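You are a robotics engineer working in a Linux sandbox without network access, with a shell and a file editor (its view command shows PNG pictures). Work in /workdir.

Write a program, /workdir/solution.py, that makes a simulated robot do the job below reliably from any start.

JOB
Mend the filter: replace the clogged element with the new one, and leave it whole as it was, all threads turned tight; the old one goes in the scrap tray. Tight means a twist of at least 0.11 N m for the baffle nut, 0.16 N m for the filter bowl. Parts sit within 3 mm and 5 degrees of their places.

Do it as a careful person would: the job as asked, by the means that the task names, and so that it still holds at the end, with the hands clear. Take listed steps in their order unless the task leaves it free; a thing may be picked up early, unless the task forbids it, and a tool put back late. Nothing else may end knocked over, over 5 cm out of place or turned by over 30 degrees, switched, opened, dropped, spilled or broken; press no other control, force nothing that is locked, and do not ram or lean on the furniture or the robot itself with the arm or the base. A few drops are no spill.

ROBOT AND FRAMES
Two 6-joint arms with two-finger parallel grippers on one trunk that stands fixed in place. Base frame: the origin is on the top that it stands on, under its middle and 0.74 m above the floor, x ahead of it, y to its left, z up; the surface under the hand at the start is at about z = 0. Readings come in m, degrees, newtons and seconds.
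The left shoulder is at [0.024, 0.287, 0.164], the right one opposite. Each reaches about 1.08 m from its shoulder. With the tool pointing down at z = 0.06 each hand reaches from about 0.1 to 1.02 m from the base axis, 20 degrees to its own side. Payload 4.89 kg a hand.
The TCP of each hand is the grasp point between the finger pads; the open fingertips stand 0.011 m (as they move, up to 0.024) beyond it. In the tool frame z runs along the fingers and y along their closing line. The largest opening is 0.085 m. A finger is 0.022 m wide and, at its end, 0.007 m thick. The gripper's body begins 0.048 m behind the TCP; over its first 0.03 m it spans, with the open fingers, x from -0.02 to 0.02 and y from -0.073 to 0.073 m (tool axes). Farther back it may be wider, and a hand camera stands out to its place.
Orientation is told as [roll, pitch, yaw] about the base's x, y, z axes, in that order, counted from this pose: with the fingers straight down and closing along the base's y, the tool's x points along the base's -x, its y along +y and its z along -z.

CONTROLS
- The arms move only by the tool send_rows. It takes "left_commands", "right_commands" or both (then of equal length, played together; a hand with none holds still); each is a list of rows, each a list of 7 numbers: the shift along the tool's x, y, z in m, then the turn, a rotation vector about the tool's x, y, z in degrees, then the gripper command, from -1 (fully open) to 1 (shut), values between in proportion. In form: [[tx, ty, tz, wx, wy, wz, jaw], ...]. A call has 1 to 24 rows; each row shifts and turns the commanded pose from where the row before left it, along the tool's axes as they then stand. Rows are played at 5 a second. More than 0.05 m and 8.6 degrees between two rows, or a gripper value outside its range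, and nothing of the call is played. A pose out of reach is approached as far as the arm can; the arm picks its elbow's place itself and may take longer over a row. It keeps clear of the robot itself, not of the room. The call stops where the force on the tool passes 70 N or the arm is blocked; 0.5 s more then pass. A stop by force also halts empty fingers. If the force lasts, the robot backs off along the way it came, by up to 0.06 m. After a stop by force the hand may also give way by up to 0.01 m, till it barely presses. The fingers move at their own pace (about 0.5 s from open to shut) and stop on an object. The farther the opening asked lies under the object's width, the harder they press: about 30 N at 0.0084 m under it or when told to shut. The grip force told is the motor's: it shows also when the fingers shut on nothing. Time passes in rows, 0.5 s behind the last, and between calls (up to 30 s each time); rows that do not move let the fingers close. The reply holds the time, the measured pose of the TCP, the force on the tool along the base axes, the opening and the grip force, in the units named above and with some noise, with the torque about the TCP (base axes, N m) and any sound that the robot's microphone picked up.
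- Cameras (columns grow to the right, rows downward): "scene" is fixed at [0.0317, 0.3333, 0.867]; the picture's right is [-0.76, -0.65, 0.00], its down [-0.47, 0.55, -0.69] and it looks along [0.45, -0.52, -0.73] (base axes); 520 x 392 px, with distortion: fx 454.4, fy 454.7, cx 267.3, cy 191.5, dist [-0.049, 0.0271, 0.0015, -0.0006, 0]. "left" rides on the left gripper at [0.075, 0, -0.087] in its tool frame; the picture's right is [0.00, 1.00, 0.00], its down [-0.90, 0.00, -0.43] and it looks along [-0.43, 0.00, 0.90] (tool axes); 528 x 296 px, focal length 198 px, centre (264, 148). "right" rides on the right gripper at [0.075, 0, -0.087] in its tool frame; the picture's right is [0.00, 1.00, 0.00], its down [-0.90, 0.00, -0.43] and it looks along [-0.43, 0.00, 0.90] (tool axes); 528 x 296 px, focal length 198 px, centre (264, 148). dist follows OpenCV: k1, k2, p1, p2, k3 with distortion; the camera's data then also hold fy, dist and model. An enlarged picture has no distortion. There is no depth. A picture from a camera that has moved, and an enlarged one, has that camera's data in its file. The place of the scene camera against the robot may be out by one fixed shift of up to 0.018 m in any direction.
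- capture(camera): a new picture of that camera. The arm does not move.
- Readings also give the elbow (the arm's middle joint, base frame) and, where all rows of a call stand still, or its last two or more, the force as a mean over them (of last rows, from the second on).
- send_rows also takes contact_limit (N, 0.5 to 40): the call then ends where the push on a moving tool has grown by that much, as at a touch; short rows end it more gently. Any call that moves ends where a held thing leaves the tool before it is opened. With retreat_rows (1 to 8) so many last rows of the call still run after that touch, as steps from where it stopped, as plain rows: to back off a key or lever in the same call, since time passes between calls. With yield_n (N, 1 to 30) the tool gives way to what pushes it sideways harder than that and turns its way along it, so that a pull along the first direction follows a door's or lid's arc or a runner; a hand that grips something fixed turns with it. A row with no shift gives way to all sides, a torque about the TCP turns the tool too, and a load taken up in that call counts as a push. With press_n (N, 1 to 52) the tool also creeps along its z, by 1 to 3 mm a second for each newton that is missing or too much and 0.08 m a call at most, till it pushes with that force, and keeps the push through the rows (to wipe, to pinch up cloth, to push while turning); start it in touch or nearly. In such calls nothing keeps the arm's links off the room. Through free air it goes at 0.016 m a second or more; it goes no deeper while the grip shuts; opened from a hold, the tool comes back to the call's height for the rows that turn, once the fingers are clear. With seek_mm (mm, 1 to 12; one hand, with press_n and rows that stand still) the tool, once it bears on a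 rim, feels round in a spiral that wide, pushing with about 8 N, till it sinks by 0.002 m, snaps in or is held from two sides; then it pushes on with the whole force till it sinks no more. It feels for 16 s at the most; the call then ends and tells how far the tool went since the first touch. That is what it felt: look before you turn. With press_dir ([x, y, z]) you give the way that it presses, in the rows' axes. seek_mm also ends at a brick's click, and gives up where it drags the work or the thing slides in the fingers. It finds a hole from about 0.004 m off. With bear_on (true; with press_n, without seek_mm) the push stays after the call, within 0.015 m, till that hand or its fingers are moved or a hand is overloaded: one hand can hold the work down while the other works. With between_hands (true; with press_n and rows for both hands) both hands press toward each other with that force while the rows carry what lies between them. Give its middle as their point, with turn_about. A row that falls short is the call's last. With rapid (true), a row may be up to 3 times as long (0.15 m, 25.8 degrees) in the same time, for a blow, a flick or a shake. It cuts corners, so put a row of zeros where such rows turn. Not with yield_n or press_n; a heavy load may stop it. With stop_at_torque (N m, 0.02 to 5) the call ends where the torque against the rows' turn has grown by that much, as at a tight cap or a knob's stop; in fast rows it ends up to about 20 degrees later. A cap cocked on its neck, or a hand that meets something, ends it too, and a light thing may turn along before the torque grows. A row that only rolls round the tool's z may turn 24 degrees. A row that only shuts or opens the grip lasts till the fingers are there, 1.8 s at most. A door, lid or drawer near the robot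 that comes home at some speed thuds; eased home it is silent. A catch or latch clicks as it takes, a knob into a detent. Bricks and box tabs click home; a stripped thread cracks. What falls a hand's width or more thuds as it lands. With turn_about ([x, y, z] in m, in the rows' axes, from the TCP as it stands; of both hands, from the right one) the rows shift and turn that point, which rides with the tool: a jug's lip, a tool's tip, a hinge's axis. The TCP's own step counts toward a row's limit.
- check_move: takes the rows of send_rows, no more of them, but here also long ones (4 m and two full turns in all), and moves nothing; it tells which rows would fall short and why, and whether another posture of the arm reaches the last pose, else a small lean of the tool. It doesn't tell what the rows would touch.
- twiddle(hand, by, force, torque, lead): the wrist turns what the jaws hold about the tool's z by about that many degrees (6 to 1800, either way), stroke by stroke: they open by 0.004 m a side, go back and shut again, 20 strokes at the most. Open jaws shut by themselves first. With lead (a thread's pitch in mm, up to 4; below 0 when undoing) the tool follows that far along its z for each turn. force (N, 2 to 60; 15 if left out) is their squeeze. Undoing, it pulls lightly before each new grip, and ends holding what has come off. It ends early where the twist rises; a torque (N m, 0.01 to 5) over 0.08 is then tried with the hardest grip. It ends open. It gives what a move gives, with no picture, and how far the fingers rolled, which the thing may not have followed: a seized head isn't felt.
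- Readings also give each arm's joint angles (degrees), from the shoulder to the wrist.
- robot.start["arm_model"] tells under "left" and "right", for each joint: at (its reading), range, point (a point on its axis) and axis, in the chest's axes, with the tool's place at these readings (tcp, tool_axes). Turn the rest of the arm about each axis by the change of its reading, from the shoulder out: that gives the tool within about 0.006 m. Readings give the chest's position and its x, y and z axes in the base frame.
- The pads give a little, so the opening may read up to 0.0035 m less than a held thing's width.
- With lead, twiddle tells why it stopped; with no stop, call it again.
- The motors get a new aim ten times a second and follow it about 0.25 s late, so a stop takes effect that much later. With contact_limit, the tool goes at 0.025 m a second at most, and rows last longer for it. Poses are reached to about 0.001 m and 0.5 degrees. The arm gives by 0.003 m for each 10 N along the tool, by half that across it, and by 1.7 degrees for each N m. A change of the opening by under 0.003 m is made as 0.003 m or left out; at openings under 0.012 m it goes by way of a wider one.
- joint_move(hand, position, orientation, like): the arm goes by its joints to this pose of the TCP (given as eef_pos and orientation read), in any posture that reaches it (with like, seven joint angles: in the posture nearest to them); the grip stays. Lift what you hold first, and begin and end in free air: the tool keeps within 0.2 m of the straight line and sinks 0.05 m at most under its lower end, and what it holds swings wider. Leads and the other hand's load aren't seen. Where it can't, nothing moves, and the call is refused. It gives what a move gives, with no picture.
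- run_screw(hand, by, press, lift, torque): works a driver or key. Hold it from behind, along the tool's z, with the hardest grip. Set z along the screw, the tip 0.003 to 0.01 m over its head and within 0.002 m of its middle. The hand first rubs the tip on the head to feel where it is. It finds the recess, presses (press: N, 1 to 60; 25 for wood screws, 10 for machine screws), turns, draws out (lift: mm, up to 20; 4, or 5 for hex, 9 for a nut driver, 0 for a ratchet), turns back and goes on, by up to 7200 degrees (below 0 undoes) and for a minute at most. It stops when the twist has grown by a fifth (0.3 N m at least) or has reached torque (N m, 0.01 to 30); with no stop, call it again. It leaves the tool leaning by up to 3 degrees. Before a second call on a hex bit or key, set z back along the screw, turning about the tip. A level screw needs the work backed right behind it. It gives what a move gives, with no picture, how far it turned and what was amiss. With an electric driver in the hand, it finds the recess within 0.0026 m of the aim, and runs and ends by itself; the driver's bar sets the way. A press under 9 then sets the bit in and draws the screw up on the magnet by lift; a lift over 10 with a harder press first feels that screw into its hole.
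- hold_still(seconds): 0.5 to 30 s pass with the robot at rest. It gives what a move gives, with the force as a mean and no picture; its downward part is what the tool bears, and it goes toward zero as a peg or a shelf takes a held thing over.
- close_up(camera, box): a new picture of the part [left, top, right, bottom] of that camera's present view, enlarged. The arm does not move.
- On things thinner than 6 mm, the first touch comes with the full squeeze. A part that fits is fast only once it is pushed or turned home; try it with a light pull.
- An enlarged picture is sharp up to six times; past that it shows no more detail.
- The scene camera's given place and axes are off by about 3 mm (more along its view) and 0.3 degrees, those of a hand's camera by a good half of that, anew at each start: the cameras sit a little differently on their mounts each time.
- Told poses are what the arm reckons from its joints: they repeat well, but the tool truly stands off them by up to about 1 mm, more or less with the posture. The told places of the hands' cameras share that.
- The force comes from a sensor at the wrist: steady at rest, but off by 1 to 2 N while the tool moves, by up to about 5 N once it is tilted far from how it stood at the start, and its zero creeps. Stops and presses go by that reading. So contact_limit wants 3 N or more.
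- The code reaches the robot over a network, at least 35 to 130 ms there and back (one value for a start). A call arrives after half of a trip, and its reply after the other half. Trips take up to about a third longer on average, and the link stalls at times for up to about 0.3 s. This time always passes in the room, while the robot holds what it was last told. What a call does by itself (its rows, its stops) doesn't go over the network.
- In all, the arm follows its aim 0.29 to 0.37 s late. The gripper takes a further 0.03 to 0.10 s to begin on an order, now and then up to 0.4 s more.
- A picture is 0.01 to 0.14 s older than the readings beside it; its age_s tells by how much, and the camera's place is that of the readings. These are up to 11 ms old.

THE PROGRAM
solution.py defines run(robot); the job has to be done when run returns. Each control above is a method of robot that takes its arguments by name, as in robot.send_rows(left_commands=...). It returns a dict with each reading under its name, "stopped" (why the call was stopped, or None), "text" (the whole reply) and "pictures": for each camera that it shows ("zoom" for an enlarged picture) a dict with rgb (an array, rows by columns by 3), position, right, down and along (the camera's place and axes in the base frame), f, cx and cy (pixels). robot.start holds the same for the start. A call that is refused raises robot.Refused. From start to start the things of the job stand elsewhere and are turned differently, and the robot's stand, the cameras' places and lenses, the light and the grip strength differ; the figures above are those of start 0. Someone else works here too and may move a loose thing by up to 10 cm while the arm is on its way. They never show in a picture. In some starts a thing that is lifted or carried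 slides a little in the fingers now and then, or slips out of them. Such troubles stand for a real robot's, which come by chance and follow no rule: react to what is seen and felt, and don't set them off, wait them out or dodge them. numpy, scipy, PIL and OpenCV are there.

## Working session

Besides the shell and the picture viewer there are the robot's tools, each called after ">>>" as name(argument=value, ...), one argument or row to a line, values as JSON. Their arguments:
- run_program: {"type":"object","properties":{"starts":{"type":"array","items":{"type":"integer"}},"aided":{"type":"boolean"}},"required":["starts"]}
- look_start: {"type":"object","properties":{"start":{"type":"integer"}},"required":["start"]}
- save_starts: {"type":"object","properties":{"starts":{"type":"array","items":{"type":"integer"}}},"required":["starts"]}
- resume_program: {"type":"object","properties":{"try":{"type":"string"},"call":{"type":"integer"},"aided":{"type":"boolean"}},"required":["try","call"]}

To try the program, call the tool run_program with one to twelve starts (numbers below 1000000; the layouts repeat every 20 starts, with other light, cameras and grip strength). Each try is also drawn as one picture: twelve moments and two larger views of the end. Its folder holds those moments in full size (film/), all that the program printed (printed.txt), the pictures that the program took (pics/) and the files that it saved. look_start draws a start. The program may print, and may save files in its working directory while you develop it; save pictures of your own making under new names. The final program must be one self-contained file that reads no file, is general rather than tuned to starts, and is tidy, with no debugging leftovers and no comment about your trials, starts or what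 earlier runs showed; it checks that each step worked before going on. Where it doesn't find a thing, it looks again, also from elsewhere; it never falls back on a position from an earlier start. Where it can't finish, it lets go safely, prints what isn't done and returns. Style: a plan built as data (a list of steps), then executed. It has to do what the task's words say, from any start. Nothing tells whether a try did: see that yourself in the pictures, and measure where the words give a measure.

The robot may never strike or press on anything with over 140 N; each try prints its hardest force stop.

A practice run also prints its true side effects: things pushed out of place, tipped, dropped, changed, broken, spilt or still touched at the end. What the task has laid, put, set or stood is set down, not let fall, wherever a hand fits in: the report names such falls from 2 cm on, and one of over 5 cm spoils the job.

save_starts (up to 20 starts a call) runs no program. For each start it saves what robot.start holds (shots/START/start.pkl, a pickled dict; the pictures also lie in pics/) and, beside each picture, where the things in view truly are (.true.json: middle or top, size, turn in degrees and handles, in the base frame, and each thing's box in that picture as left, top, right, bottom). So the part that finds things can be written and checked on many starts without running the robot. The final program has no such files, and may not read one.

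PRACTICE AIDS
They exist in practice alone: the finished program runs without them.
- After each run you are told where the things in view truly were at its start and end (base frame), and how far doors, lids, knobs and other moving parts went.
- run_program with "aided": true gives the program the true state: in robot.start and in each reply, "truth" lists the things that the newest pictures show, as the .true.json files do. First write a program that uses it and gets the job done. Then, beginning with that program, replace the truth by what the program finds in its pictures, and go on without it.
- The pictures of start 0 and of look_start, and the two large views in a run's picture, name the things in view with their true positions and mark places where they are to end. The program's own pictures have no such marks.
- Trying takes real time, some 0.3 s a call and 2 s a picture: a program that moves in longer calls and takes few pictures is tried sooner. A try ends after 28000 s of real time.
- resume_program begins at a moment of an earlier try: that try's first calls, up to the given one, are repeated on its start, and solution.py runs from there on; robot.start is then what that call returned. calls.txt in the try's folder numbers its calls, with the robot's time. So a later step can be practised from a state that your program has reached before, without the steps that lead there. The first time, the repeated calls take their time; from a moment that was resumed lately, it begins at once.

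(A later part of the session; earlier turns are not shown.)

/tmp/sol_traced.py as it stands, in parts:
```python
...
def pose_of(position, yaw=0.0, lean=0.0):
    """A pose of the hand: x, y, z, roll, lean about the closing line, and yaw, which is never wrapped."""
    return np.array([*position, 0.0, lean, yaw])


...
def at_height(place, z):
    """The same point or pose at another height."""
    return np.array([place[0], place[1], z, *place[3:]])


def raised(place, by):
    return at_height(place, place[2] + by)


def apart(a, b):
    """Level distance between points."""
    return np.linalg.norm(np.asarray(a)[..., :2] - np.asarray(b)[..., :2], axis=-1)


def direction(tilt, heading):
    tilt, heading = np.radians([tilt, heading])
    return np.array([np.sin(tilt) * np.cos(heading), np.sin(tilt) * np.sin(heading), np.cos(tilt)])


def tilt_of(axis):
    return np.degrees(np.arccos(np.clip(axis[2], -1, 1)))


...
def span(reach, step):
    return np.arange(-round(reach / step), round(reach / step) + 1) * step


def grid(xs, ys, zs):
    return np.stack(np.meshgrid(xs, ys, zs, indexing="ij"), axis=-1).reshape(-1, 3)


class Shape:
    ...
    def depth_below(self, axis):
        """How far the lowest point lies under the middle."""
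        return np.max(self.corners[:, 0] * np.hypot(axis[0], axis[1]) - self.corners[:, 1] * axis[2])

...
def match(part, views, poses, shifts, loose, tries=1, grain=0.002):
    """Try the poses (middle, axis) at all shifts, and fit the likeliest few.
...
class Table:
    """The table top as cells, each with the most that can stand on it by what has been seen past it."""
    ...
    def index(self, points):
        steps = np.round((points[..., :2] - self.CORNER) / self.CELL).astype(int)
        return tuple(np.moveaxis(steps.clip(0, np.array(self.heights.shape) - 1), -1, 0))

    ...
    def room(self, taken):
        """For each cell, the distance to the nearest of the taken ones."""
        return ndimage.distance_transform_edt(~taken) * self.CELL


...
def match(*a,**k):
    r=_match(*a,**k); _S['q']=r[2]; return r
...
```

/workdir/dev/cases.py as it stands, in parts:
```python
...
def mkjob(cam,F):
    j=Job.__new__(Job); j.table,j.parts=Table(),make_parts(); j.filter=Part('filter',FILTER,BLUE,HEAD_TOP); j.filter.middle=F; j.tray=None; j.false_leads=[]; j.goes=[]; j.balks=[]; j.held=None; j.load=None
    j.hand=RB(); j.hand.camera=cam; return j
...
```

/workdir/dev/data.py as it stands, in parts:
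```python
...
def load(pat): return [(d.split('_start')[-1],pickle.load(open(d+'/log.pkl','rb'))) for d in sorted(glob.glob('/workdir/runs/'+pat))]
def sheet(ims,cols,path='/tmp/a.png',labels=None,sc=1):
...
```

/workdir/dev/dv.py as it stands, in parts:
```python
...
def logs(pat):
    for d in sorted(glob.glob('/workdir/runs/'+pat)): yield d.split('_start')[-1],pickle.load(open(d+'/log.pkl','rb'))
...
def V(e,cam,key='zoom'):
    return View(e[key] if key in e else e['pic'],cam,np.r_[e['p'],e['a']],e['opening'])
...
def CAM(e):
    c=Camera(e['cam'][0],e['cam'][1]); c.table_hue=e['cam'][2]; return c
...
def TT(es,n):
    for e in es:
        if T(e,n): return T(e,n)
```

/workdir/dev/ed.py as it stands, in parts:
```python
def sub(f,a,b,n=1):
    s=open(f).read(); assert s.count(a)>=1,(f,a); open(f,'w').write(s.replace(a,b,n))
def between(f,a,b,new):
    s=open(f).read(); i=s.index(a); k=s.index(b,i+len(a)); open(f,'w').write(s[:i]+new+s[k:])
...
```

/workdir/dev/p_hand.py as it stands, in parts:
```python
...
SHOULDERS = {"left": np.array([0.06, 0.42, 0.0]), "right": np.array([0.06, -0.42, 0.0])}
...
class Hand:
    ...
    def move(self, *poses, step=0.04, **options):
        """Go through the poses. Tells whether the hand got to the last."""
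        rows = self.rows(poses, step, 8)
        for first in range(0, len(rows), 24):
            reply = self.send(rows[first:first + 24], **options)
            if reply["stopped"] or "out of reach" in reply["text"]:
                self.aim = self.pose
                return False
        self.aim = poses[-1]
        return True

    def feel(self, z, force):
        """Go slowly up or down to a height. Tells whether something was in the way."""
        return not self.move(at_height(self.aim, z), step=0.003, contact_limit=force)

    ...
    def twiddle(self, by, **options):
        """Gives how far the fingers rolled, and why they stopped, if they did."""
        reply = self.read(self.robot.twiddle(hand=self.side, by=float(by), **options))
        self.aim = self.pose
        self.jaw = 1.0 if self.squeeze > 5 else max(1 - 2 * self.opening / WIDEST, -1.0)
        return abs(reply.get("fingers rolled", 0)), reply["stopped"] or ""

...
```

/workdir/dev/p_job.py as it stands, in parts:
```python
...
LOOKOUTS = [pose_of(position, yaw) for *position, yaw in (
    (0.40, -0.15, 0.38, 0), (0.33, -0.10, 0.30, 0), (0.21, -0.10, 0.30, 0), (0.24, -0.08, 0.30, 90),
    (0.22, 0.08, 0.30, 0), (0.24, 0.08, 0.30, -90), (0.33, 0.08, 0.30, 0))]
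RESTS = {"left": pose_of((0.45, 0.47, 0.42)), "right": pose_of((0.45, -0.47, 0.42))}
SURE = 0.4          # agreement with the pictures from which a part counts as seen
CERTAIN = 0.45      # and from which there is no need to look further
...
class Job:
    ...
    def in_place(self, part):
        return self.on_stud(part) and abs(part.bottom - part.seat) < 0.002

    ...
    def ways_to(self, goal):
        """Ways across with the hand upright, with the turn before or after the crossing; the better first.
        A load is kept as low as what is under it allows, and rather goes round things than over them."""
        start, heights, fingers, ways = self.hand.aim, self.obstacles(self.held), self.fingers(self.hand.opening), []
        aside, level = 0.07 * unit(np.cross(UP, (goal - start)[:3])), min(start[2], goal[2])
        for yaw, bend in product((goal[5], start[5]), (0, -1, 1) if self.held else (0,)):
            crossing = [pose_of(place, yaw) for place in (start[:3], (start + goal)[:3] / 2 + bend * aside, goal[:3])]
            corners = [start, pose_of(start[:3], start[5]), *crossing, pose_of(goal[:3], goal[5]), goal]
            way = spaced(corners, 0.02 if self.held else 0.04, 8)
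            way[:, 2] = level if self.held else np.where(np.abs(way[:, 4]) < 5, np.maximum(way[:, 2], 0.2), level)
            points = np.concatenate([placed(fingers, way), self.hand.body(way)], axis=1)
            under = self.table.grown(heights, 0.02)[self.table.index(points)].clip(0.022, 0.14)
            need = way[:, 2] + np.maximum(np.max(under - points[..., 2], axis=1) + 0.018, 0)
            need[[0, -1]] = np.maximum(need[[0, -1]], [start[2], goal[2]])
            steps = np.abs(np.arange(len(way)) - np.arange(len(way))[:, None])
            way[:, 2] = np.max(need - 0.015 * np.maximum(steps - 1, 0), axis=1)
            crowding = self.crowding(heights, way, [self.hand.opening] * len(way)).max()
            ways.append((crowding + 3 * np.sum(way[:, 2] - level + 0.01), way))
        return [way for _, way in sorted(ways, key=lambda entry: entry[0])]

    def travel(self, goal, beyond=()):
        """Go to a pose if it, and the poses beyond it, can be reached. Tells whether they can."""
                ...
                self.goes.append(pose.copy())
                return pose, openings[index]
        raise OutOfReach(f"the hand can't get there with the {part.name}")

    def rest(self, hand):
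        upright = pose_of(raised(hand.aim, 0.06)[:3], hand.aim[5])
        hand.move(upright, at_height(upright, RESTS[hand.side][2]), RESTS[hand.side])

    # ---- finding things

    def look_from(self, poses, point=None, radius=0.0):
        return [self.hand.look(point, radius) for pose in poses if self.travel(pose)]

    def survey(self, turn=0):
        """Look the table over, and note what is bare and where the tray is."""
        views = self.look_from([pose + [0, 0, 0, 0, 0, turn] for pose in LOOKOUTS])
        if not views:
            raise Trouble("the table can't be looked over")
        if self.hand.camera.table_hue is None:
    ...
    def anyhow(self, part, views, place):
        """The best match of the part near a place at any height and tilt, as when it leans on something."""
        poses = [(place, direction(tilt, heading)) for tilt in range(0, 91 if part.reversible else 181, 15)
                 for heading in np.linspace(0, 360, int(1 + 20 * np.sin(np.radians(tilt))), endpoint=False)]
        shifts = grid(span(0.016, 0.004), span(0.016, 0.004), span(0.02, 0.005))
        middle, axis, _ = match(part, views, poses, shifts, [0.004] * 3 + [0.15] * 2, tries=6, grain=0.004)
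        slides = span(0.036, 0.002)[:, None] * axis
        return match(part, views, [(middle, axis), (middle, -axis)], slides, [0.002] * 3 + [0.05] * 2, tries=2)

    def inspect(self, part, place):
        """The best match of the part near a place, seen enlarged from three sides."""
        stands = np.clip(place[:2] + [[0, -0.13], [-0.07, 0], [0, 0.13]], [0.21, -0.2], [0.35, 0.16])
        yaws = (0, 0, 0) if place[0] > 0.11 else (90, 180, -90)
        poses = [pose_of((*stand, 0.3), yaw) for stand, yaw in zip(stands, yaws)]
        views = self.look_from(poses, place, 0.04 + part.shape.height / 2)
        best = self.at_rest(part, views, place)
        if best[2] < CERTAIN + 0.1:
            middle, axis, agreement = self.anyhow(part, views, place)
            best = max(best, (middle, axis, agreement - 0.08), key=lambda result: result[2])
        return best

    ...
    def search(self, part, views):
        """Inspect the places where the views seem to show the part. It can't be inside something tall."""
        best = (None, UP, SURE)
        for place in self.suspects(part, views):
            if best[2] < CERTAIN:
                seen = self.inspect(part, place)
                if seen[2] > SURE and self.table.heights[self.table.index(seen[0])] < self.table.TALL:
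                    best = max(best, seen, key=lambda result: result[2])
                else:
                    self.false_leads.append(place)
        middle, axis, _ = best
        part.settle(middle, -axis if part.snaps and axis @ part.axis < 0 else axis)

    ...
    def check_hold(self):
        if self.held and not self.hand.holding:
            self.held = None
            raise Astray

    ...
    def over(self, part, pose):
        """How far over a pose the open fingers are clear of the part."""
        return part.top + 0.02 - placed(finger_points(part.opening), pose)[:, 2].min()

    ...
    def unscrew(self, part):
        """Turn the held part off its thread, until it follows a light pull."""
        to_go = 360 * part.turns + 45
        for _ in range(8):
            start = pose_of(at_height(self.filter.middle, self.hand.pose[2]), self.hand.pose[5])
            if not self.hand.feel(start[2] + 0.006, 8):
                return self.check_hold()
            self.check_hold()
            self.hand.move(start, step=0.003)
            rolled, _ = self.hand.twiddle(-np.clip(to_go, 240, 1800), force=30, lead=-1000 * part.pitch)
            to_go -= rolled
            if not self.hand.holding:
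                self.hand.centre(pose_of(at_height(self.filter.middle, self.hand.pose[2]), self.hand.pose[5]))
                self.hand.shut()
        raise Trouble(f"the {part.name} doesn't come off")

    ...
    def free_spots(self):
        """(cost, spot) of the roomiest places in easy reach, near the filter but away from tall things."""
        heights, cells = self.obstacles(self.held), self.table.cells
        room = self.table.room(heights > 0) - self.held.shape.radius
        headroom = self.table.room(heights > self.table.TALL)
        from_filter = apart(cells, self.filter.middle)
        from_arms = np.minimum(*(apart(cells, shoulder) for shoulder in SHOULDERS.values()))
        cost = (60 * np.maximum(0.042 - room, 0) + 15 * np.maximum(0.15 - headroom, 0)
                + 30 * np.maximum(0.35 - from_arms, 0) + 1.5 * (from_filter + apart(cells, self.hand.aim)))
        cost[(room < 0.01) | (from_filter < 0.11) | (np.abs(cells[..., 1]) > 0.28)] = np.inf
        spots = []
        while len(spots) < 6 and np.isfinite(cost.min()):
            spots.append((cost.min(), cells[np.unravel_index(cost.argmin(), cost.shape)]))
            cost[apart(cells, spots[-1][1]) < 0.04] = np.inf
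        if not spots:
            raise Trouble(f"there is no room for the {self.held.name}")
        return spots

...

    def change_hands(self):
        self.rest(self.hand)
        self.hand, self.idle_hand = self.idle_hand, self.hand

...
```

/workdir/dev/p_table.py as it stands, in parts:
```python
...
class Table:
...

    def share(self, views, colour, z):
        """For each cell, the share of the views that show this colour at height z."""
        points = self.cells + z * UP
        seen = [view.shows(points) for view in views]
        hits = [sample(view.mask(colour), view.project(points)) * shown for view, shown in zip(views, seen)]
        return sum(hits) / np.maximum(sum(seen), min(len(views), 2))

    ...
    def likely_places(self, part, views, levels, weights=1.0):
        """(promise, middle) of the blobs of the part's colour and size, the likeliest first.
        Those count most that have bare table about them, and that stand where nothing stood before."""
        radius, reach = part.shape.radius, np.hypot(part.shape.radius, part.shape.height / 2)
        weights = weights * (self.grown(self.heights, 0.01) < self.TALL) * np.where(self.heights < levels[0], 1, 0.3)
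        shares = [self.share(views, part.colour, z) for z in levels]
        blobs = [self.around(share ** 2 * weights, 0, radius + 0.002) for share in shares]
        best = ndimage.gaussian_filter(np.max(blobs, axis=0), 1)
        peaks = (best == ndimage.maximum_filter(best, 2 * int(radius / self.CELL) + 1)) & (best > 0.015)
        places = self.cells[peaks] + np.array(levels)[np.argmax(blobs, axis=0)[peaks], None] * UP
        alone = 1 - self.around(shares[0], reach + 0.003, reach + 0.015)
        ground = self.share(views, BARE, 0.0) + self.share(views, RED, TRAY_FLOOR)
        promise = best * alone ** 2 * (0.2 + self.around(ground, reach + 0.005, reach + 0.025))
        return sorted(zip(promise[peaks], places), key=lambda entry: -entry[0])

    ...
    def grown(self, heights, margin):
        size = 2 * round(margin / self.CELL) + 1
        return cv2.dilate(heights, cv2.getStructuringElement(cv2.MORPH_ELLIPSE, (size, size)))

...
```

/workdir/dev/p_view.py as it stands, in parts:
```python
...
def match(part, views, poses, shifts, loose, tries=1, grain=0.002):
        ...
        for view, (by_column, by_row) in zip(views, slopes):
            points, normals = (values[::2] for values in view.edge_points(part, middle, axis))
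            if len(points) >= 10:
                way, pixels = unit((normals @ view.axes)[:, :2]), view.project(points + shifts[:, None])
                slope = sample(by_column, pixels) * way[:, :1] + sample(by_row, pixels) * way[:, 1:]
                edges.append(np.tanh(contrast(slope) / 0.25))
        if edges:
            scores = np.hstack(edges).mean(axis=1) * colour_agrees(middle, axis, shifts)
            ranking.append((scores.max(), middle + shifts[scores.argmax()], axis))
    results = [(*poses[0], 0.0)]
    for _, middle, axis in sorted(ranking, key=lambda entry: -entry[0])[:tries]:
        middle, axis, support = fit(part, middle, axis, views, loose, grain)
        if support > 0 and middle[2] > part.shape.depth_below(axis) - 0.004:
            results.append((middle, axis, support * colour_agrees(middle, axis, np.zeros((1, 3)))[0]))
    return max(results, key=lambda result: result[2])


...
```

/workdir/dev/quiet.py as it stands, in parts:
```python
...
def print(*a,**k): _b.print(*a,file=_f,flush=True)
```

```bash
cd /workdir/dev; cat trace.py; cat nodrop.py; cat drops2.py; cat ev.sh tr2.sh; cat ed.py; ls ../ | head -50; ls ../tries 2>/dev/null | tail -30
```

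```text
# ======== practice wrapper
import pickle as _pk, sys as _sys, builtins as _b, traceback as _tb, time as _time
np.set_printoptions(legacy="1.25", suppress=True, linewidth=200, precision=4)
_f=open('trace.txt','w'); _log=[]; _known={}; _S=dict(t=0,depth=0,job=None)
_NM={'bowl':'filter bowl','nut':'baffle nut','new element':'new element','old element':'clogged element','guard':'bowl guard','filter':'filter bowl'}
def _p(*a): _b.print(f"{_S['t']:6.1f} "+' '*_S['depth'],*a,file=_f,flush=True)
class _Robot:
    def __init__(s,r): s.r=r; s.start=r.start; s.Refused=r.Refused; s.rng=np.random.default_rng(int(abs(r.start['right_eef_pos'][0]*1e4+r.start['pictures']['right']['rgb'].sum()))+SEED); s.plan=_drops(s.rng); s.n={}; _p('DROPS',s.plan)
    def __getattr__(s,n):
        def call(**k):
            job=_S['job']
            if n=='send_rows' and job and job.held and 'right_commands' in k and 'contact_limit' not in k and job.hand.holding and 'press_n' not in k:
                rows=k['right_commands']; key=(job.held.name,_S['step'])
                if key in s.plan and job.held.middle is None:
                    for i,row in enumerate(rows):
                        s.plan[key]-=np.linalg.norm(row[:3])
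                        if s.plan[key]<0:
                            del s.plan[key]
                            r=s.r.send_rows(right_commands=rows[:i]+[rows[i][:6]+[float(1-2*(job.hand.opening+0.012)/0.085)],[0,0,0,0,0,0,float(1-2*(job.hand.opening+0.012)/0.085)],[0,0,0,0,0,0,float(1-2*(job.hand.opening+0.012)/0.085)],[0,0,0,0,0,0,1],[0,0,0,0,0,0,1]])
                            # a force-free resync of the commanded pose is not needed: the error is under a millimetre
                            r['stopped']='INJECTED: the held thing left the tool'; _p('INJECT',key,r['right_eef_pos'],r['right_opening']); return r
            r=getattr(s.r,n)(**k)
            _S['t']=r.get('t',_S['t'])
            for t in r.get('truth',[]):
                if 'centre' in t: _known[t['name']]=dict(t,at=_S['t'])
            _S['truth']=r.get('truth',[])
            if n=='close_up': _S['pic']=r['pictures']['zoom']
            if n=='twiddle': _p('twiddle',k['by'],r.get('fingers rolled'),r['stopped'],r['right_eef_pos'],r['right_orientation'],r['right_opening'])
            elif r.get('stopped') or 'out of reach' in r.get('text','') and n!='check_move': _p('STOP',n,(r['stopped'] or 'short')[:90],r['right_eef_pos'],r['right_force'])
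            if 'press_n' in k: _p('PRESS',[l for l in r['text'].split('\n') if not l.startswith(('left_','chest','right_elbow','right_joint'))])
            if n=='check_move' and 'every row' not in r['text']: _S['nr']=_S.get('nr',0)+1; _S['nr']%10==1 and _p('noreach#',_S['nr'],r['text'][:150].replace('\n',' '))
            for l in r.get('text','').split('\n'):
                if 'sound' in l or 'heard' in l: _p('SOUND',l)
            return r
        return call
def _fmt(x):
    if isinstance(x,Part): return x.name
    if isinstance(x,np.ndarray): return str(x.round(4)) if x.size<=6 else f'<{x.shape}>'
    if isinstance(x,(float,np.floating)): return f'{x:.3f}'
    if isinstance(x,tuple): return '('+' '.join(map(_fmt,x))+')'
    if isinstance(x,(list,)) : return f'<{len(x)}>'
    if callable(x) or hasattr(x,'__next__'): return getattr(x,'__name__','')
    return str(x)
def _err(name,m,a):
    t=_known.get(_NM[name])
    if t is None or m is None: return ''
    return f"err {((m-t['centre'])*1000).round(1)} tilt {tilt_of(a):.0f}/{t['tilt']}"+(' (old)' if t['at']<_S['t']-3 else '')
def _wrap(name,enter):
    fn=getattr(Job,name)
    def w(self,*a,**k):
        _S['job']=self
        if name=='carry_out': _S['step']=a[0].__name__
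        if enter: _p(name,*map(_fmt,a)); _S['depth']+=1
        try: r=fn(self,*a,**k)
        except Exception as e:
            _p(name,'RAISES',type(e).__name__,e); raise
        finally: _S['depth']-=enter
        x=''
        if name in('confirm','search'): x=f'{_fmt(a[0].middle)} '+_err(a[0].name,a[0].middle,a[0].axis)+f" q {_S.get('q',0):.2f}"
        if name in('inspect','anyhow'): x=_err(a[0].name,r[0],r[1])
        if name=='measure_load': x=f'{(self.load[0]*1000).round(1)} {self.load[1].round(2)} '+_err(self.held.name,*self.carried(self.hand.pose))+f" q {_S.get('q',0):.2f}"
        if name=='find_filter': x=f'{self.filter.middle} '+_err('filter',self.filter.middle,UP)+f' cam {(self.hand.camera.error*1000).round(1)} windows {self.windows:.1f}'
        if name=='survey': x=f'tray {None if self.tray is None else self.tray.mean(0)} {_known.get("scrap tray",{}).get("centre")}'
        if name=='snap_home': x=f'tight {a[0].tight}'
        if r is not None or x: _p(name,'->',_fmt(r) if r is not None else '',x)
        return r
    w.__name__=name; setattr(Job,name,w)
for _n in 'shift take_back fetch nudge carry_out find search pick_up park unscrew slide_on'.split(): _wrap(_n,1)
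for _n in 'close_on survey find_filter inspect anyhow confirm measure_load held_square approach lower tighten snap_home yaw_as_it_was'.split(): _wrap(_n,0)
_match=match
def match(*a,**k):
    r=_match(*a,**k); _S['q']=r[2]; return r
_look=Hand.look
def _look2(self,*a,**k):
    v=_look(self,*a,**k); fr=_sys._getframe(1); names=[]
    while fr and len(names)<6: names.append(fr.f_code.co_name); fr=fr.f_back
    tag=next((n for n in names if n in('survey','inspect','confirm','measure_load','find_filter','scrap')),'?'); job=_S['job']
    _log.append(dict(tag=tag,t=_S['t'],zoom=_S['pic'],p=self.pose[:3],a=self.pose[3:],opening=self.opening,truth=_S['truth'],args=a,step=_S['step'],cam=(self.camera.place,self.camera.axes,self.camera.table_hue),load=job.load,held=job.held and job.held.name,parts={n:(p.middle,p.axis) for n,p in job.parts.items()},F=job.filter.middle))
    return v
Hand.look=_look2
_run=run
def run(robot):
    t0=_time.process_time()
    try: _run(_Robot(robot))
    except Exception: _p(_tb.format_exc()); raise
    finally:
        _p('END cpu',round(_time.process_time()-t0),'pics',len(_log)); _pk.dump(_log,open('log.pkl','wb'))
        _S['job'] and _pk.dump(dict(h=_S['job'].table.heights,tray=_S['job'].tray),open('table.pkl','wb'))
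SEED=0
def _drops(rng): return {}
SEED=2
_X={}
def _drops(rng):
    keys=[('guard','take_off'),('bowl','take_off'),('nut','take_off'),('old element','scrap'),('new element','put_on'),('nut','put_on'),('bowl','put_on'),('guard','put_on')]
    _X['far']=['guard','bowl','nut','new element',None,None,None,None][rng.integers(8)]; _X['tray']=rng.uniform()<0.3; _X['h']=rng.uniform(0,360); _p('EXTRA',_X)
    return {keys[k]:float(rng.uniform(0.03,0.25)) for k in rng.choice(8,3,replace=False)}
_co=Job.close_on
def _co2(self,part):
    if part.name==_X['far'] and _S['step']=='put_on': _X['far']=None; raise OutOfReach('faked')
    return _co(self,part)
Job.close_on=_co2
_ml=Job.measure_load
def _ml2(self):
    if _X['tray'] and self.held.name=='old element': _X['tray']=False; self.tray=self.tray+0.07*direction(90,_X['h'])[:2]; _p('FAKED tray move')
    return _ml(self)
Job.measure_load=_ml2
#!/bin/bash
# ev.sh run [n] : one-line story
./tr2.sh $1 | grep "INJECT\|left the tool\|search ->\|nudge [a-z]\|fetch [a-z]\|shift [a-z]\|take_back\|close_on -> False\|confirm RAISES\|lower -> False\|slide_on -> False\|FAKED\|passed its\|blocked\|OutOfReach\|tighten -> False" | grep -v "\[0.3.*0.11[56]\|\[0.2.*0.11[56]" | tail -n +2| sed "s/err \[[^]]*\]//; s/ q .*//; s/search -> //; s/STOP send_rows the held thing left the tool;/SLIP/; s/close_on -> False/x/; s/INJECT (/INJ/; s/'//g; s/confirm RAISES Astray/cf!/; s/tilt //" | awk '{t=int($1);$1="";print t $0}' | sed 's/\(0\.[0-9][0-9][0-9]\)[0-9]/\1/g' | cut -c1-50 | head -${2:-30} | tr '\n' '|'; echo
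#!/bin/bash
# tr2.sh run from to : events only
f=$(ls -d /workdir/runs/$1)/trace.txt
awk -v a=${2:-0} -v b=${3:-99999} '$1+0>=a && $1+0<=b' $f | grep -v "survey ->\|held_square -> True\|lower -> True\|search [a-z]\|anyhow ->\|inspect ->\|find [a-z]\|yaw_as\|DROPS" | sed 's/stopped in row.*hand): the force on the tool changed by as much as was asked; the/touch/; s/stopped in row.*hand)://; s/the commanded pose.*now the//; s/  */ /g; s/\[ /[/g; s/ \]/]/g' | cut -c1-${W:-130}
def sub(f,a,b,n=1):
    s=open(f).read(); assert s.count(a)>=1,(f,a); open(f,'w').write(s.replace(a,b,n))
def between(f,a,b,new):
    s=open(f).read(); i=s.index(a); k=s.index(b,i+len(a)); open(f,'w').write(s[:i]+new+s[k:])
J='p_job.py'
__pycache__
dev
pics
runs
shots
solution.py
start0
```

```bash
cd /workdir/dev; cat dv.py cases.py t7.py t5.py
```

```text
import pickle,glob,sys,time
for _f in ('p_geom.py','p_parts.py','p_view.py','p_table.py'): exec(open('/workdir/dev/'+_f).read())
np.set_printoptions(legacy="1.25", suppress=True, linewidth=200, precision=4)
from data import sheet
def logs(pat):
    for d in sorted(glob.glob('/workdir/runs/'+pat)): yield d.split('_start')[-1],pickle.load(open(d+'/log.pkl','rb'))
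def M0():
    c,n=np.cos(np.radians(25.5)),np.sin(np.radians(25.5))
    return Camera(np.array([0.075,0,-0.087]),np.array([[0,1,0],[-c,0,-n],[-n,0,c]]).T)
def V(e,cam,key='zoom'):
    return View(e[key] if key in e else e['pic'],cam,np.r_[e['p'],e['a']],e['opening'])
def hue(cam,views):
    pts=grid(np.arange(0.12,0.35,0.005),np.arange(-0.25,0.25,0.005),[0.0]).reshape(-1,3)
    cam.table_hue=np.median(np.vstack([sample(v.tones,v.project(pts[v.shows(pts)])) for v in views]),axis=0)[:2]
def T(e,n):
    for t in e['truth']:
        if t['name']==n and 'centre' in t: return t
def over(view,items,sc=2):
    im=cv2.resize(view.rgb.astype(np.uint8),None,fx=sc,fy=sc,interpolation=cv2.INTER_CUBIC)
    for part,m,a in items:
        P,M=view.edge_points(part,m,a)
        for u,v in view.project(P): cv2.circle(im,(int(round(u*sc-.5)),int(round(v*sc-.5))),1,(0,255,0),-1)
    return im
NM={'filter bowl':'bowl','baffle nut':'nut','new element':'new element','clogged element':'old element','bowl guard':'guard'}
PT=make_parts(); FL=Part('filter',FILTER,BLUE,0.036)
def calib(log):
    cam=M0(); vs=[V(e,cam) for e in log[:5]]; hue(cam,vs)
    cv=[V(e_,cam) for e_ in log[5:9]]; K=np.array(T(log[5],'bowl guard')['centre'])
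    m=at_height(K,0.0805)
    for reach in (0.006,0.002): m,a,q=fit(FL,m,UP,cv,[.003,.003,0,0,0],reach=reach,camera=cam)
    return cam,m
def ticks(r,s): return np.arange(-r,r+1e-9,s)
def CAM(e):
    c=Camera(e['cam'][0],e['cam'][1]); c.table_hue=e['cam'][2]; return c
def surveys(log):
    """groups of survey entries"""
    out=[];cur=[]
    for e in log:
        if e['tag']=='survey' and (not cur or e['t']-cur[-1]['t']<15 and len(cur)<7): cur.append(e)
        else:
            if cur: out.append(cur)
            cur=[e] if e['tag']=='survey' else []
    return out+([cur] if cur else [])
def lastcam(log): return CAM(log[-1])
def TT(es,n):
    for e in es:
        if T(e,n): return T(e,n)
from dv import *
class RB:  # fake robot
    pass
exec(open('p_hand.py').read()); exec(open('p_job.py').read())
def mkjob(cam,F):
    j=Job.__new__(Job); j.table,j.parts=Table(),make_parts(); j.filter=Part('filter',FILTER,BLUE,HEAD_TOP); j.filter.middle=F; j.tray=None; j.false_leads=[]; j.goes=[]; j.balks=[]; j.held=None; j.load=None
    j.hand=RB(); j.hand.camera=cam; return j
def axis_of(t):
    return UP if t['tilt']<5 else None
def cases(pat,most=3):
    for s,log in logs(pat):
        cam=lastcam(log); j=mkjob(cam,log[-1]['F'])
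        G=surveys(log); seen=set()
        for g in G:
            vs=[V(e,cam) for e in g]
            names=[n for n in NM if TT(g,n) and apart(TT(g,n)['centre'],j.filter.middle)>0.01]
            key=tuple((n,tuple(np.round(TT(g,n)['centre'],2)),round(g[0]['a'][2]/45)) for n in names)
            if key in seen or len(seen)>=most: continue
            seen.add(key)
            for v in vs: j.table.learn(v)
            if j.tray is None: j.tray=j.table.find_tray(vs)
            for n in names: yield s,round(g[0]['t']),j,vs,j.parts[NM[n]],TT(g,n)
# rank of the true place among suspects, old and new code
import sys,time
ver=sys.argv[1]
from dv import *
for f in ('p_geom.py','p_parts.py','p_view.py','p_table.py','p_hand.py','p_job.py'): exec(open(('bak/' if ver=='old' else '')+f).read())
class RB: pass
def mkjob(cam,F):
    j=Job.__new__(Job); j.table,j.parts=Table(),make_parts(); j.filter=Part('filter',FILTER,BLUE,HEAD_TOP); j.filter.middle=F; j.tray=None; j.false_leads=[]; j.goes=[]; j.balks=[]; j.held=None; j.load=None
    j.hand=RB(); j.hand.camera=cam; return j
TN={v:k for k,v in NM.items()}
res=[]
for pat in sys.argv[2:]:
  for s,log in logs(pat):
    cam=lastcam(log); j=mkjob(cam,log[-1]['F']); G=surveys(log); seen=set()
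    for gi,g in enumerate(G):
        vs=[V(e,cam) for e in g]
        for v in vs: j.table.learn(v)
        missing=[n for n,(m,a) in g[0]['parts'].items() if m is None] if gi else ['new element']
        if len(missing)!=1 or g[0]['held']: continue
        n=missing[0]; tr=TT(g,TN[n])
        if s=='103' and n=='new element' and gi and not tr and g[0]['t']>1015: tr=dict(centre=[0.327,-0.019,0.018],tilt=0)
        if not tr: continue
        key=(n,tuple(np.round(tr['centre'],2)))
        if key in seen: continue
        seen.add(key)
        for m,(mid,a) in g[0]['parts'].items():
            j.parts[m].middle,j.parts[m].axis=mid,a; j.parts[m].set_down=mid is not None and apart(mid,j.filter.middle)>0.08 and m!='new element'
        t0=time.process_time(); S=j.suspects(j.parts[n],vs); d=[apart(p,tr['centre']) for p in S]
        r=next((k for k,x in enumerate(d) if x<0.022),9); res.append(r)
        if r: print(s,round(g[0]['t']),n,tr['centre'],tr['tilt'],'rank',r,np.round(d,3),round(time.process_time()-t0,1),flush=True)
print(ver,len(res),np.bincount(res))
# offline smoke test of the planner with a fake robot
from cases import *
class FH(Hand):
    def __init__(s): s.side='right'; s.aim=s.pose=pose_of((0.3,0,0.3)); s.opening=0.06; s.jaw=-1; s.squeeze=0; s.n=0
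    def can_reach(s,poses): assert len(s.rows(poses,0.5,90))<=24; return True
    def move(s,*poses,step=0.04,**k):
        r=s.rows(poses,step,8); s.n+=len(r); s.aim=s.pose=poses[-1]; s.path+=list(poses); return True
    def shut(s): pass
    def feel(s,z,f): return False
for r,t,name,tn in (('86',690,'new element','new element'),('90',1112,'nut','baffle nut'),('92',610,'old element','clogged element'),('93',407,'bowl','filter bowl'),('84',336,'bowl','filter bowl'),('90',172,'guard','bowl guard'),('80',85,'guard','')):
  for s,log in logs('028_start'+r):
    e=next(e for e in log if e['t']>=t-1); j=mkjob(CAM(e),e['F']); tb=pickle.load(open(f'/workdir/runs/028_start{r}/table.pkl','rb'))
    j.table.heights=tb['h']; g=[g for g in surveys(log) if g[0]['t']<t][-1]; j.tray=j.table.find_tray([V(x,CAM(e)) for x in g]); j.hand=FH(); j.hand.path=[]
    for n,(m,a) in e['parts'].items(): j.parts[n].middle,j.parts[n].axis=m,a
    p=j.parts[name]
    if p.middle is None: continue
    print(r,name,p.middle,p.axis)
    for k in range(3):
        t0=time.time(); pose,op=j.approach(j.grips(p),p,lambda g:j.over(p,g)); print('   grip',pose,round(op,3),f'{time.time()-t0:.2f}s')
    j.nudge(p); print('   nudge',j.goes[-1])
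    pose=j.goes[0]; j.hand.aim=j.hand.pose=pose; tool=axes_of(pose); j.held=p; j.load=((p.middle-pose[:3])@tool,p.axis@tool); j.hand.jaw=1; j.hand.squeeze=30; j.hand.opening=0.04; p.middle=None; j.hand.path=[]
    print('   park',j.approach(j.set_downs(j.free_spots(),0.0),p,lambda _:0.03)[0],np.array(j.hand.path)[:,2].round(3))
```

```bash
cd /workdir/dev; ls ../runs | tail -30; cp p_*.py bak/; ./ev.sh 035_start130 40; ./ev.sh 035_start136 40; ./ev.sh 035_start101 40;  ./ev.sh 035_start103 40; sed -n 1,12p ../runs/035_start130/calls.txt | cut -c1-250
```

```text
031_start114
031_start115
031_start116
031_start117
032_start113
033_start113
034_start118
034_start119
034_start120
034_start121
034_start122
034_start123
034_start124
034_start125
034_start126
034_start127
034_start128
034_start129
035_start100
035_start101
035_start103
035_start130
035_start131
035_start132
035_start133
035_start134
035_start135
035_start136
035_start137
035_start96
112 INJguard, take_off) [0.212, -0.013, 0.150] 0.0|166 [0.222 0.006 0.028] 0/0|309 SLIP [0.185, -0.084, 0.103] [-2.6, -0.6, 15.9]|369 [0.184 -0.084 0.044] 0/0|384 SLIP [0.298, -0.050, 0.127] [-0.1, 0.0, 0.1]|437 [0.298 -0.050 0.075] 179/0|522 [0.298 -0.05 0.076] 180/0|537 cf!|592 [0.298 -0.05 0.075] 179/0|592 nudge nut|661 [0.298 -0.050 0.076] 177/0|746 [0.298 -0.05 0.076] 179/0|760 cf!|815 [0.298 -0.050 0.076] 179/0|815 nudge nut|885 [0.298 -0.050 0.075] 180/0|898 cf!|951 [0.298 -0.050 0.076] 177/0|963 cf!|1016 [0.298 -0.05 0.076] 179/0|1016 nudge nut|1087 [0.298 -0.050 0.076] 180/0|1101 cf!|1156 [0.298 -0.050 0.088] 0/0|1421 INJold element, scrap) [0.284, -0.040, 0.15] |1472 [0.298 -0.050 0.062] 0/0|1541 SLIP [0.279, -0.129, 0.100] [0.2, -0.1, 0.4]|1597 [0.291 -0.136 0.018] 0/0|1835 pick_up RAISES OutOfReach faked|1835 fetch bowl|1840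 shift bowl|1900 [0.098 -0.088 0.048] 0/0|
99 INJguard, take_off) [0.297, -0.100, 0.149] 0.0|153 [0.298 -0.100 0.065] 0/0|174 SLIP [0.298, -0.100, 0.164] [-0.5, -0.2, 0.3]|224 [0.297 -0.100 0.065] 0/0|245 SLIP [0.298, -0.100, 0.142] [0.2, 0.4, -2.9]|295 [0.298 -0.099 0.064] 0/0|752 INJnut, take_off) [0.243, 0.043, 0.086] 0.0|843 None|927 None|927 shift guard|1052 None|1135 [0.196 -0.497 0.008] 180/17|1135 approach RAISES OutOfReach the hand cant get |1135 close_on RAISES OutOfReach the hand cant get |1135 pick_up RAISES OutOfReach the hand cant get t|1135 fetch nut|1162 shift nut|1243 None|1323 None|1323 shift guard|1452 None|1537 None|1623 None|
553 INJold element, scrap) [0.341, -0.063, 0.151] |601 [0.398 0.005 0.014] 90/90|695 [0.465 0.260 0.016] 90/90|783 approach RAISES OutOfReach the hand cant get t|783 close_on RAISES OutOfReach the hand cant get t|783 pick_up RAISES OutOfReach the hand cant get th|783 fetch old element|801 shift old element|
94 INJguard, take_off) [0.289, 0.050, 0.192] 0.0|142 [0.257 0.089 0.028] 90/90|615 INJold element, scrap) [0.337, 0.097, 0.151] 0|663 [0.338 0.230 0.022] 0/0|726 INJnew element, put_on) [0.349, 0.039, 0.150] |806 None|870 [0.494 0.295 0.030] 61/90|885 cf!|966 None|1045 [0.528 -0.205 0.041] 56/90|1054 cf!|1131 None|1210 None|1210 shift guard|1321 [0.504 -0.041 0.037] 59/90|1331 cf!|1403 [0.485 0.311 0.045] 78/90|1421 cf!|1505 None|1584 [0.488 0.282 0.040] 61/90|1593 cf!|1658 [0.545 -0.208 0.020] 89/90|1667 cf!|1747 None|1829 None|1829 shift guard|1927 [0.505 -0.040 0.035] 60/90 (old)|1937 cf!|2012 None|2088 [0.488 0.282 0.040] 61/90 (old)|2097 cf!|2170 None|2247 [0.537 -0.206 0.044] 88/90 (old)|2256 cf!|2333 None|2415 None|2415 shift guard|2510 [0.505 -0.041 0.036] 59/90|2519 cf!|2595 None|
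1 3.2 s send_rows
2 3.3 s check_move
3 5.3 s send_rows
4 6.3 s send_rows
5 7.5 s hold_still
6 7.5 s close_up
7 7.7 s check_move
8 9.4 s send_rows
9 10.4 s send_rows
10 11.5 s hold_still
11 11.6 s close_up
12 11.8 s check_move
```

```bash
cd /workdir/dev; cat > x.py <<'E'
from ed import *
sub('p_hand.py','''                return False
        self.aim = poses[-1]
''','''                return False
        self.aim = poses[-1] if np.linalg.norm((poses[-1] - self.pose)[:3]) < 0.003 else self.pose
''')
sub('p_hand.py','''"""Go through the poses. Tells whether the hand got to the last."""''','''"""Go through the poses. Tells whether the hand got to the last. The rows are steps, not places, so
        the count starts anew from the reading wherever the two have come apart."""''')
between(J,'''        to_go = 360 * part.turns + 45''','''            rolled, _ = self.hand.twiddle(-np''','''        to_go = 360 * part.turns + 45
        for stroke in range(8):
            start = pose_of(at_height(self.filter.middle, self.hand.pose[2]), self.hand.pose[5])
            if stroke or not self.in_place(part):
                stuck = self.hand.feel(start[2] + 0.006, 8)
                self.check_hold()
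                if not stuck:
                    return
            self.hand.move(start, step=0.003)
''')
sub(J,'for stroke in range(8)','for rounds in range(8)'); sub(J,'if stroke or not','if rounds or not')
sub(J,'''        if best[2] < CERTAIN + 0.1:
''','''        if best[2] < (SURE if apart(best[0], self.filter.middle) < 0.003 else CERTAIN + 0.1):
''')
sub('p_view.py','''            ranking.append((scores.max()''','''            scores *= middle[2] + shifts[:, 2] > part.shape.depth_below(axis) - 0.004
            ranking.append((scores.max()''')
sub(J,'''        for yaw, bend in product((goal[5], start[5]), (0, -1, 1) if self.held else (0,)):
''','''        kinds = [(0, 0), (-1, 0), (1, 0)] if self.held else [(0, 0.2), (0, 0)]
        for yaw, (bend, floor) in product((goal[5], start[5]), kinds):
''')
sub(J,'np.maximum(way[:, 2], 0.2), level)','np.maximum(way[:, 2], floor), level)')
sub(J,'ways.append((crowding + 3 * np.sum(way[:, 2] - level + 0.01), way))','ways.append((crowding + 3 * np.sum(way[:, 2] - level + 0.01) - 1000 * floor, way))')
sub(J,'''        A load is kept as low as what is under it allows, and rather goes round things than over them."""''','''        A load is kept as low as what is under it allows, and rather goes round things than over them.
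        An empty hand goes high, unless the arm is too stretched for that."""''')
between(J,'''        upright = pose_of(raised(hand.aim, 0.06)''','''

    # ---- finding''','''        hand.move(at_height(hand.aim, RESTS[hand.side][2]), RESTS[hand.side])''')
sub(J,'''    def change_hands(self):
''','''    def change_hands(self):
        self.travel(LOOKOUTS[1])
''')
sub(J,'''                + 30 * np.maximum(0.35 - from_arms, 0) + 1.5 * (from_filter + apart(cells, self.hand.aim)))''','''                + 30 * np.maximum(0.35 - from_arms, 0) + 30 * np.maximum(apart(cells, SHOULDERS["right"]) - 0.7, 0)
                + 1.5 * (from_filter + apart(cells, self.hand.aim)))''')
E
python x.py; cat > x.py <<'E'
from cases import *
tb=pickle.load(open('/workdir/runs/035_start103/table.pkl','rb')); t=Table(); t.heights=tb['h']
R=t.room(t.heights>=t.TALL)
for p in [(0.494,0.295),(0.528,-0.205),(0.504,-0.041),(0.485,0.311),(0.488,0.282),(0.545,-0.208),(0.537,-0.206)]:
    print(p,R[t.index(np.array(p))])
for r,t0,t1,name,tn in (('130',400,440,'nut','baffle nut'),('130',480,525,'nut','baffle nut'),('136',790,930,'nut','baffle nut'),('136',1000,1140,'nut','baffle nut')):
  for s,log in logs('035_start'+r):
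    es=[e for e in log if e['tag']=='inspect' and t0<e['t']<t1]
    for k in range(0,len(es),3):
        g=es[k:k+3]; cam=CAM(g[0]); j=mkjob(cam,g[0]['F']); vs=[V(e,cam) for e in g]; p=j.parts[name]; place=g[0]['args'][0]
        j.look_from=lambda *a:vs
        m,a,q=j.inspect(p,place); tr=TT(g,tn)
        print(r,round(g[0]['t']),place,m,round(tilt_of(a)),round(q,3),tr and (tr['centre'],tr['tilt']),flush=True)
E
python x.py
```

```text
(0.494, 0.295) 0.044721359549995794
(0.528, -0.205) 0.02
(0.504, -0.041) 0.011180339887498949
(0.485, 0.311) 0.06103277807866851
(0.488, 0.282) 0.03807886552931954
(0.545, -0.208) 0.005
(0.537, -0.206) 0.015
130 432 [ 0.298  -0.0501  0.0805] [ 0.2983 -0.0501  0.0883] 0 0.456 ([0.298, -0.05, 0.088], 0)
130 517 [ 0.298  -0.0501  0.0805] [ 0.2983 -0.0499  0.0884] 0 0.5 ([0.298, -0.05, 0.088], 0)
136 810 [ 0.27   -0.035   0.0105] [ 0.2698 -0.0376  0.0128] 11 0.429 ([0.27, -0.037, 0.012], 17)
136 824 [ 0.2979 -0.1001  0.0805] [ 0.2961 -0.0764  0.0123] 111 0.038 ([0.27, -0.037, 0.012], 17)
136 839 [ 0.29   -0.325   0.0105] [ 0.2814 -0.3225  0.019 ] 112 0.355 None
136 895 [ 0.27   -0.04    0.0105] [ 0.2693 -0.0384  0.0136] 0 0.366 ([0.27, -0.037, 0.012], 17)
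136 910 [ 0.245  -0.29    0.0152] [ 0.2537 -0.3144  0.0184] 112 0.299 None
136 922 [ 0.2979 -0.1001  0.0805] [ 0.2958 -0.0765  0.0128] 111 0.041 ([0.27, -0.037, 0.012], 17)
136 1019 [ 0.27   -0.04    0.0105] [ 0.2692 -0.0385  0.0136] 0 0.358 ([0.27, -0.037, 0.012], 17)
136 1033 [ 0.2979 -0.1001  0.0805] [ 0.2961 -0.0764  0.0126] 111 0.043 ([0.27, -0.037, 0.012], 17)
136 1047 [ 0.3    -0.325   0.0152] [ 0.28   -0.3224  0.0185] 112 0.314 None
136 1103 [ 0.27   -0.04    0.0105] [ 0.2696 -0.0377  0.0119] 12 0.378 ([0.27, -0.037, 0.012], 17)
136 1118 [ 0.2979 -0.1001  0.0805] [ 0.3188 -0.0764  0.0135] 112 0.039 ([0.27, -0.037, 0.012], 17)
136 1133 [ 0.2    -0.5     0.0152] [ 0.1967 -0.4974  0.008 ] 180 0.407 None
```

```bash
cd /workdir/dev; cat > x.py <<'E'
from cases import *
for s,log in logs('035_start136'):
    es=[e for e in log if e['tag']=='inspect' and 880<e['t']<900]
    g=es[:3]; cam=CAM(g[0]); j=mkjob(cam,g[0]['F']); vs=[V(e,cam) for e in g]; p=j.parts['nut']; place=g[0]['args'][0]
    tr=TT(g,'baffle nut'); print(tr)
    c=np.array(tr['centre'])
    res=[]
    for h in range(0,360,30):
        m,a,q=match(p,vs,[(c,direction(17,h))],grid(span(.002,.001),span(.002,.001),span(.002,.001)),[.002]*3+[.1]*2); res.append((q,m,a)); print(h,m,round(tilt_of(a)),round(q,3))
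    q,m,a=max(res,key=lambda r:r[0])
    m2,a2,q2=j.anyhow(p,vs,place); print(m2,a2,q2)
    sheet([over(v,[(p,m,a)],1) for v in vs]+[over(v,[(p,m2,a2)],1) for v in vs],3)
E
python x.py
```

```text
{'name': 'baffle nut', 'centre': [0.27, -0.037, 0.012], 'size': [0.034, 0.034, 0.015], 'yaw': -103.0, 'tilt': 17, 'foot_top_z': [-0.001, 0.025]}
0 [ 0.2702 -0.0391  0.013 ] 12 0.242
30 [ 0.2701 -0.0373  0.0104] 17 0.353
60 [ 0.2698 -0.0374  0.0117] 17 0.551
90 [ 0.2695 -0.0373  0.012 ] 17 0.532
120 [ 0.2693 -0.0373  0.0122] 17 0.496
150 [ 0.2693 -0.0373  0.0124] 15 0.44
180 [ 0.2692 -0.0378  0.0126] 11 0.377
210 [ 0.2692 -0.0379  0.0124] 10 0.337
240 [ 0.2705 -0.0393  0.0108] 10 0.266
270 [ 0.2712 -0.0395  0.009 ] 16 0.323
300 [ 0.2712 -0.0393  0.0098] 14 0.283
330 [ 0.2714 -0.0391  0.0097] 13 0.308
[ 0.2675 -0.0397  0.0051] [-0.1065 -0.0677 -0.992 ] 0.3440018098537434
```

View /tmp/a.png

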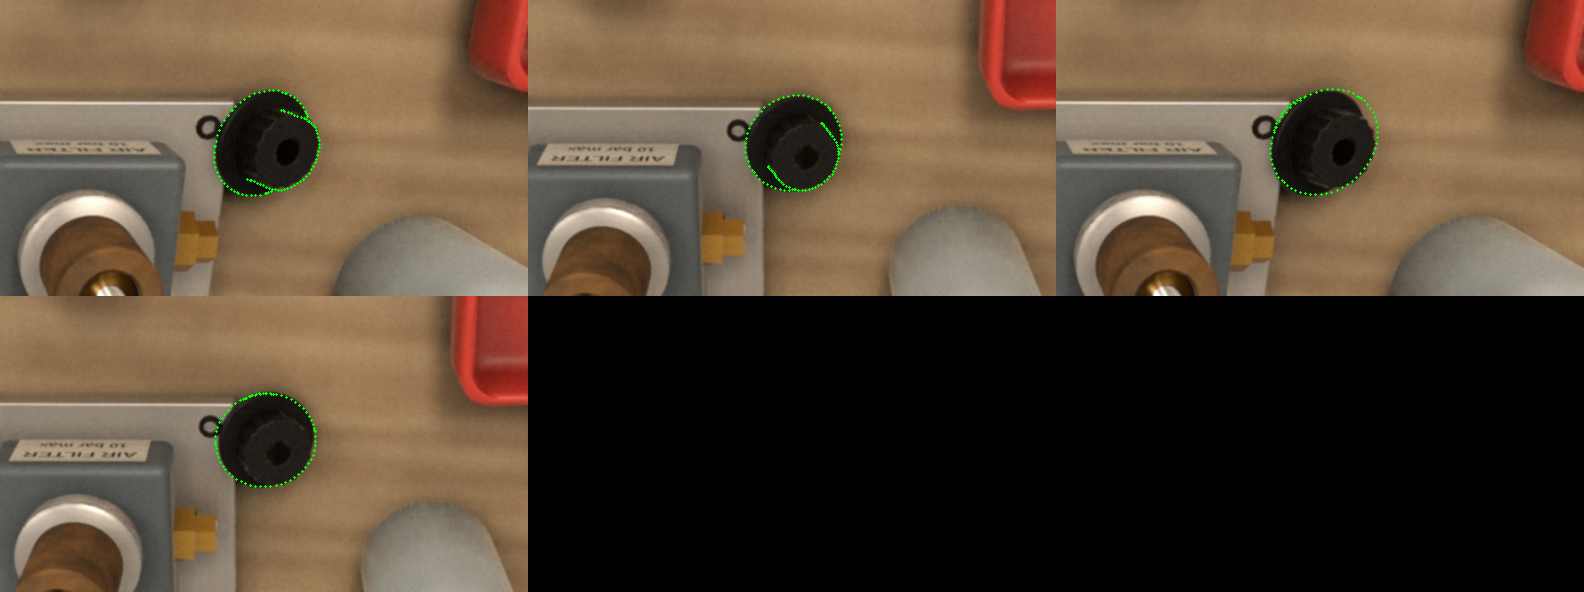

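```bash
cd /workdir/dev; cat > x.py <<'E'
from ed import *
between(J,'''        poses = [(place, direction(tilt, heading)) for tilt in range(0, 91''','''
    def inspect''','''        axes = [direction(tilt, heading) for tilt in range(0, 91, 15)
                for heading in np.linspace(0, 360, int(1 + 20 * np.sin(np.radians(tilt))), endpoint=False)]
        shifts, results = grid(span(0.016, 0.004), span(0.016, 0.004), span(0.02, 0.005)), []
        for way_up in (1,) if part.reversible else (1, -1):
            middle, axis, _ = match(part, views, [(place, way_up * axis) for axis in axes], shifts,
                                    [0.004] * 3 + [0.15] * 2, tries=5, grain=0.004)
            slides = span(0.036, 0.002)[:, None] * axis
            results.append(match(part, views, [(middle, axis), (middle, -axis)], slides, [0.002] * 3 + [0.1] * 2, 2))
        return max(results, key=lambda result: result[2])
''')
sub(J,'''if seen[2] > SURE and self.table.heights[self.table.index(seen[0])] < self.table.TALL:''','''if seen[2] > SURE and not self.table.beside_tall()[self.table.index(seen[0])]:''')
sub('p_table.py','''weights * (self.grown(self.heights, 0.01) < self.TALL) *''','''weights * ~self.beside_tall() *''')
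sub('p_table.py','''    def share(self''','''    def beside_tall(self):
        return self.grown(self.heights, 0.01) >= self.TALL

    def share(self''')
E
python x.py; cat > x.py <<'E'
from cases import *
for r,t0,t1,name,tn in (('136',790,1140,'nut','baffle nut'),):
  for s,log in logs('035_start'+r):
    es=[e for e in log if e['tag']=='inspect' and t0<e['t']<t1]; G={}
    for e in es: G.setdefault((tuple(e['args'][0]),int(e['t'])//1000,len([x for x in log if x['tag']=='survey' and x['t']<e['t']])),[]).append(e)
    for g in G.values():
        cam=CAM(g[0]); j=mkjob(cam,g[0]['F']); vs=[V(e,cam) for e in g]; p=j.parts[name]; place=g[0]['args'][0]
        j.look_from=lambda *a:vs; t=time.process_time()
        m,a,q=j.inspect(p,place); tr=TT(g,tn)
        print(r,round(g[0]['t']),len(g),place,m,round(tilt_of(a)),round(q,3),tr and (tr['centre'],tr['tilt']),round(time.process_time()-t,1),flush=True)
E
python x.py
```

```text
136 810 3 [ 0.27   -0.035   0.0105] [ 0.2699 -0.0374  0.0124] 14 0.487 ([0.27, -0.037, 0.012], 17) 5.6
136 824 3 [ 0.2979 -0.1001  0.0805] [ 0.2961 -0.0764  0.0123] 111 0.038 ([0.27, -0.037, 0.012], 17) 5.8
136 839 3 [ 0.29   -0.325   0.0105] [ 0.2814 -0.3225  0.019 ] 112 0.355 None 5.6
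136 895 3 [ 0.27   -0.04    0.0105] [ 0.2695 -0.0376  0.0131] 12 0.419 ([0.27, -0.037, 0.012], 17) 5.7
136 910 3 [ 0.245  -0.29    0.0152] [ 0.2537 -0.3144  0.0184] 112 0.299 None 5.6
136 922 3 [ 0.2979 -0.1001  0.0805] [ 0.2958 -0.0765  0.0128] 111 0.041 ([0.27, -0.037, 0.012], 17) 6.1
136 1019 3 [ 0.27   -0.04    0.0105] [ 0.2695 -0.0377  0.0124] 13 0.442 ([0.27, -0.037, 0.012], 17) 5.7
136 1033 3 [ 0.2979 -0.1001  0.0805] [ 0.2961 -0.0764  0.0126] 111 0.043 ([0.27, -0.037, 0.012], 17) 5.8
136 1047 3 [ 0.3    -0.325   0.0152] [ 0.2833 -0.3232  0.0187] 92 0.368 None 5.9
136 1103 3 [ 0.27   -0.04    0.0105] [ 0.2695 -0.0375  0.0118] 14 0.43 ([0.27, -0.037, 0.012], 17) 5.8
136 1118 3 [ 0.2979 -0.1001  0.0805] [ 0.3188 -0.0764  0.0135] 112 0.039 ([0.27, -0.037, 0.012], 17) 5.6
136 1133 3 [ 0.2    -0.5     0.0152] [ 0.1967 -0.4974  0.008 ] 180 0.407 None 5.8
```

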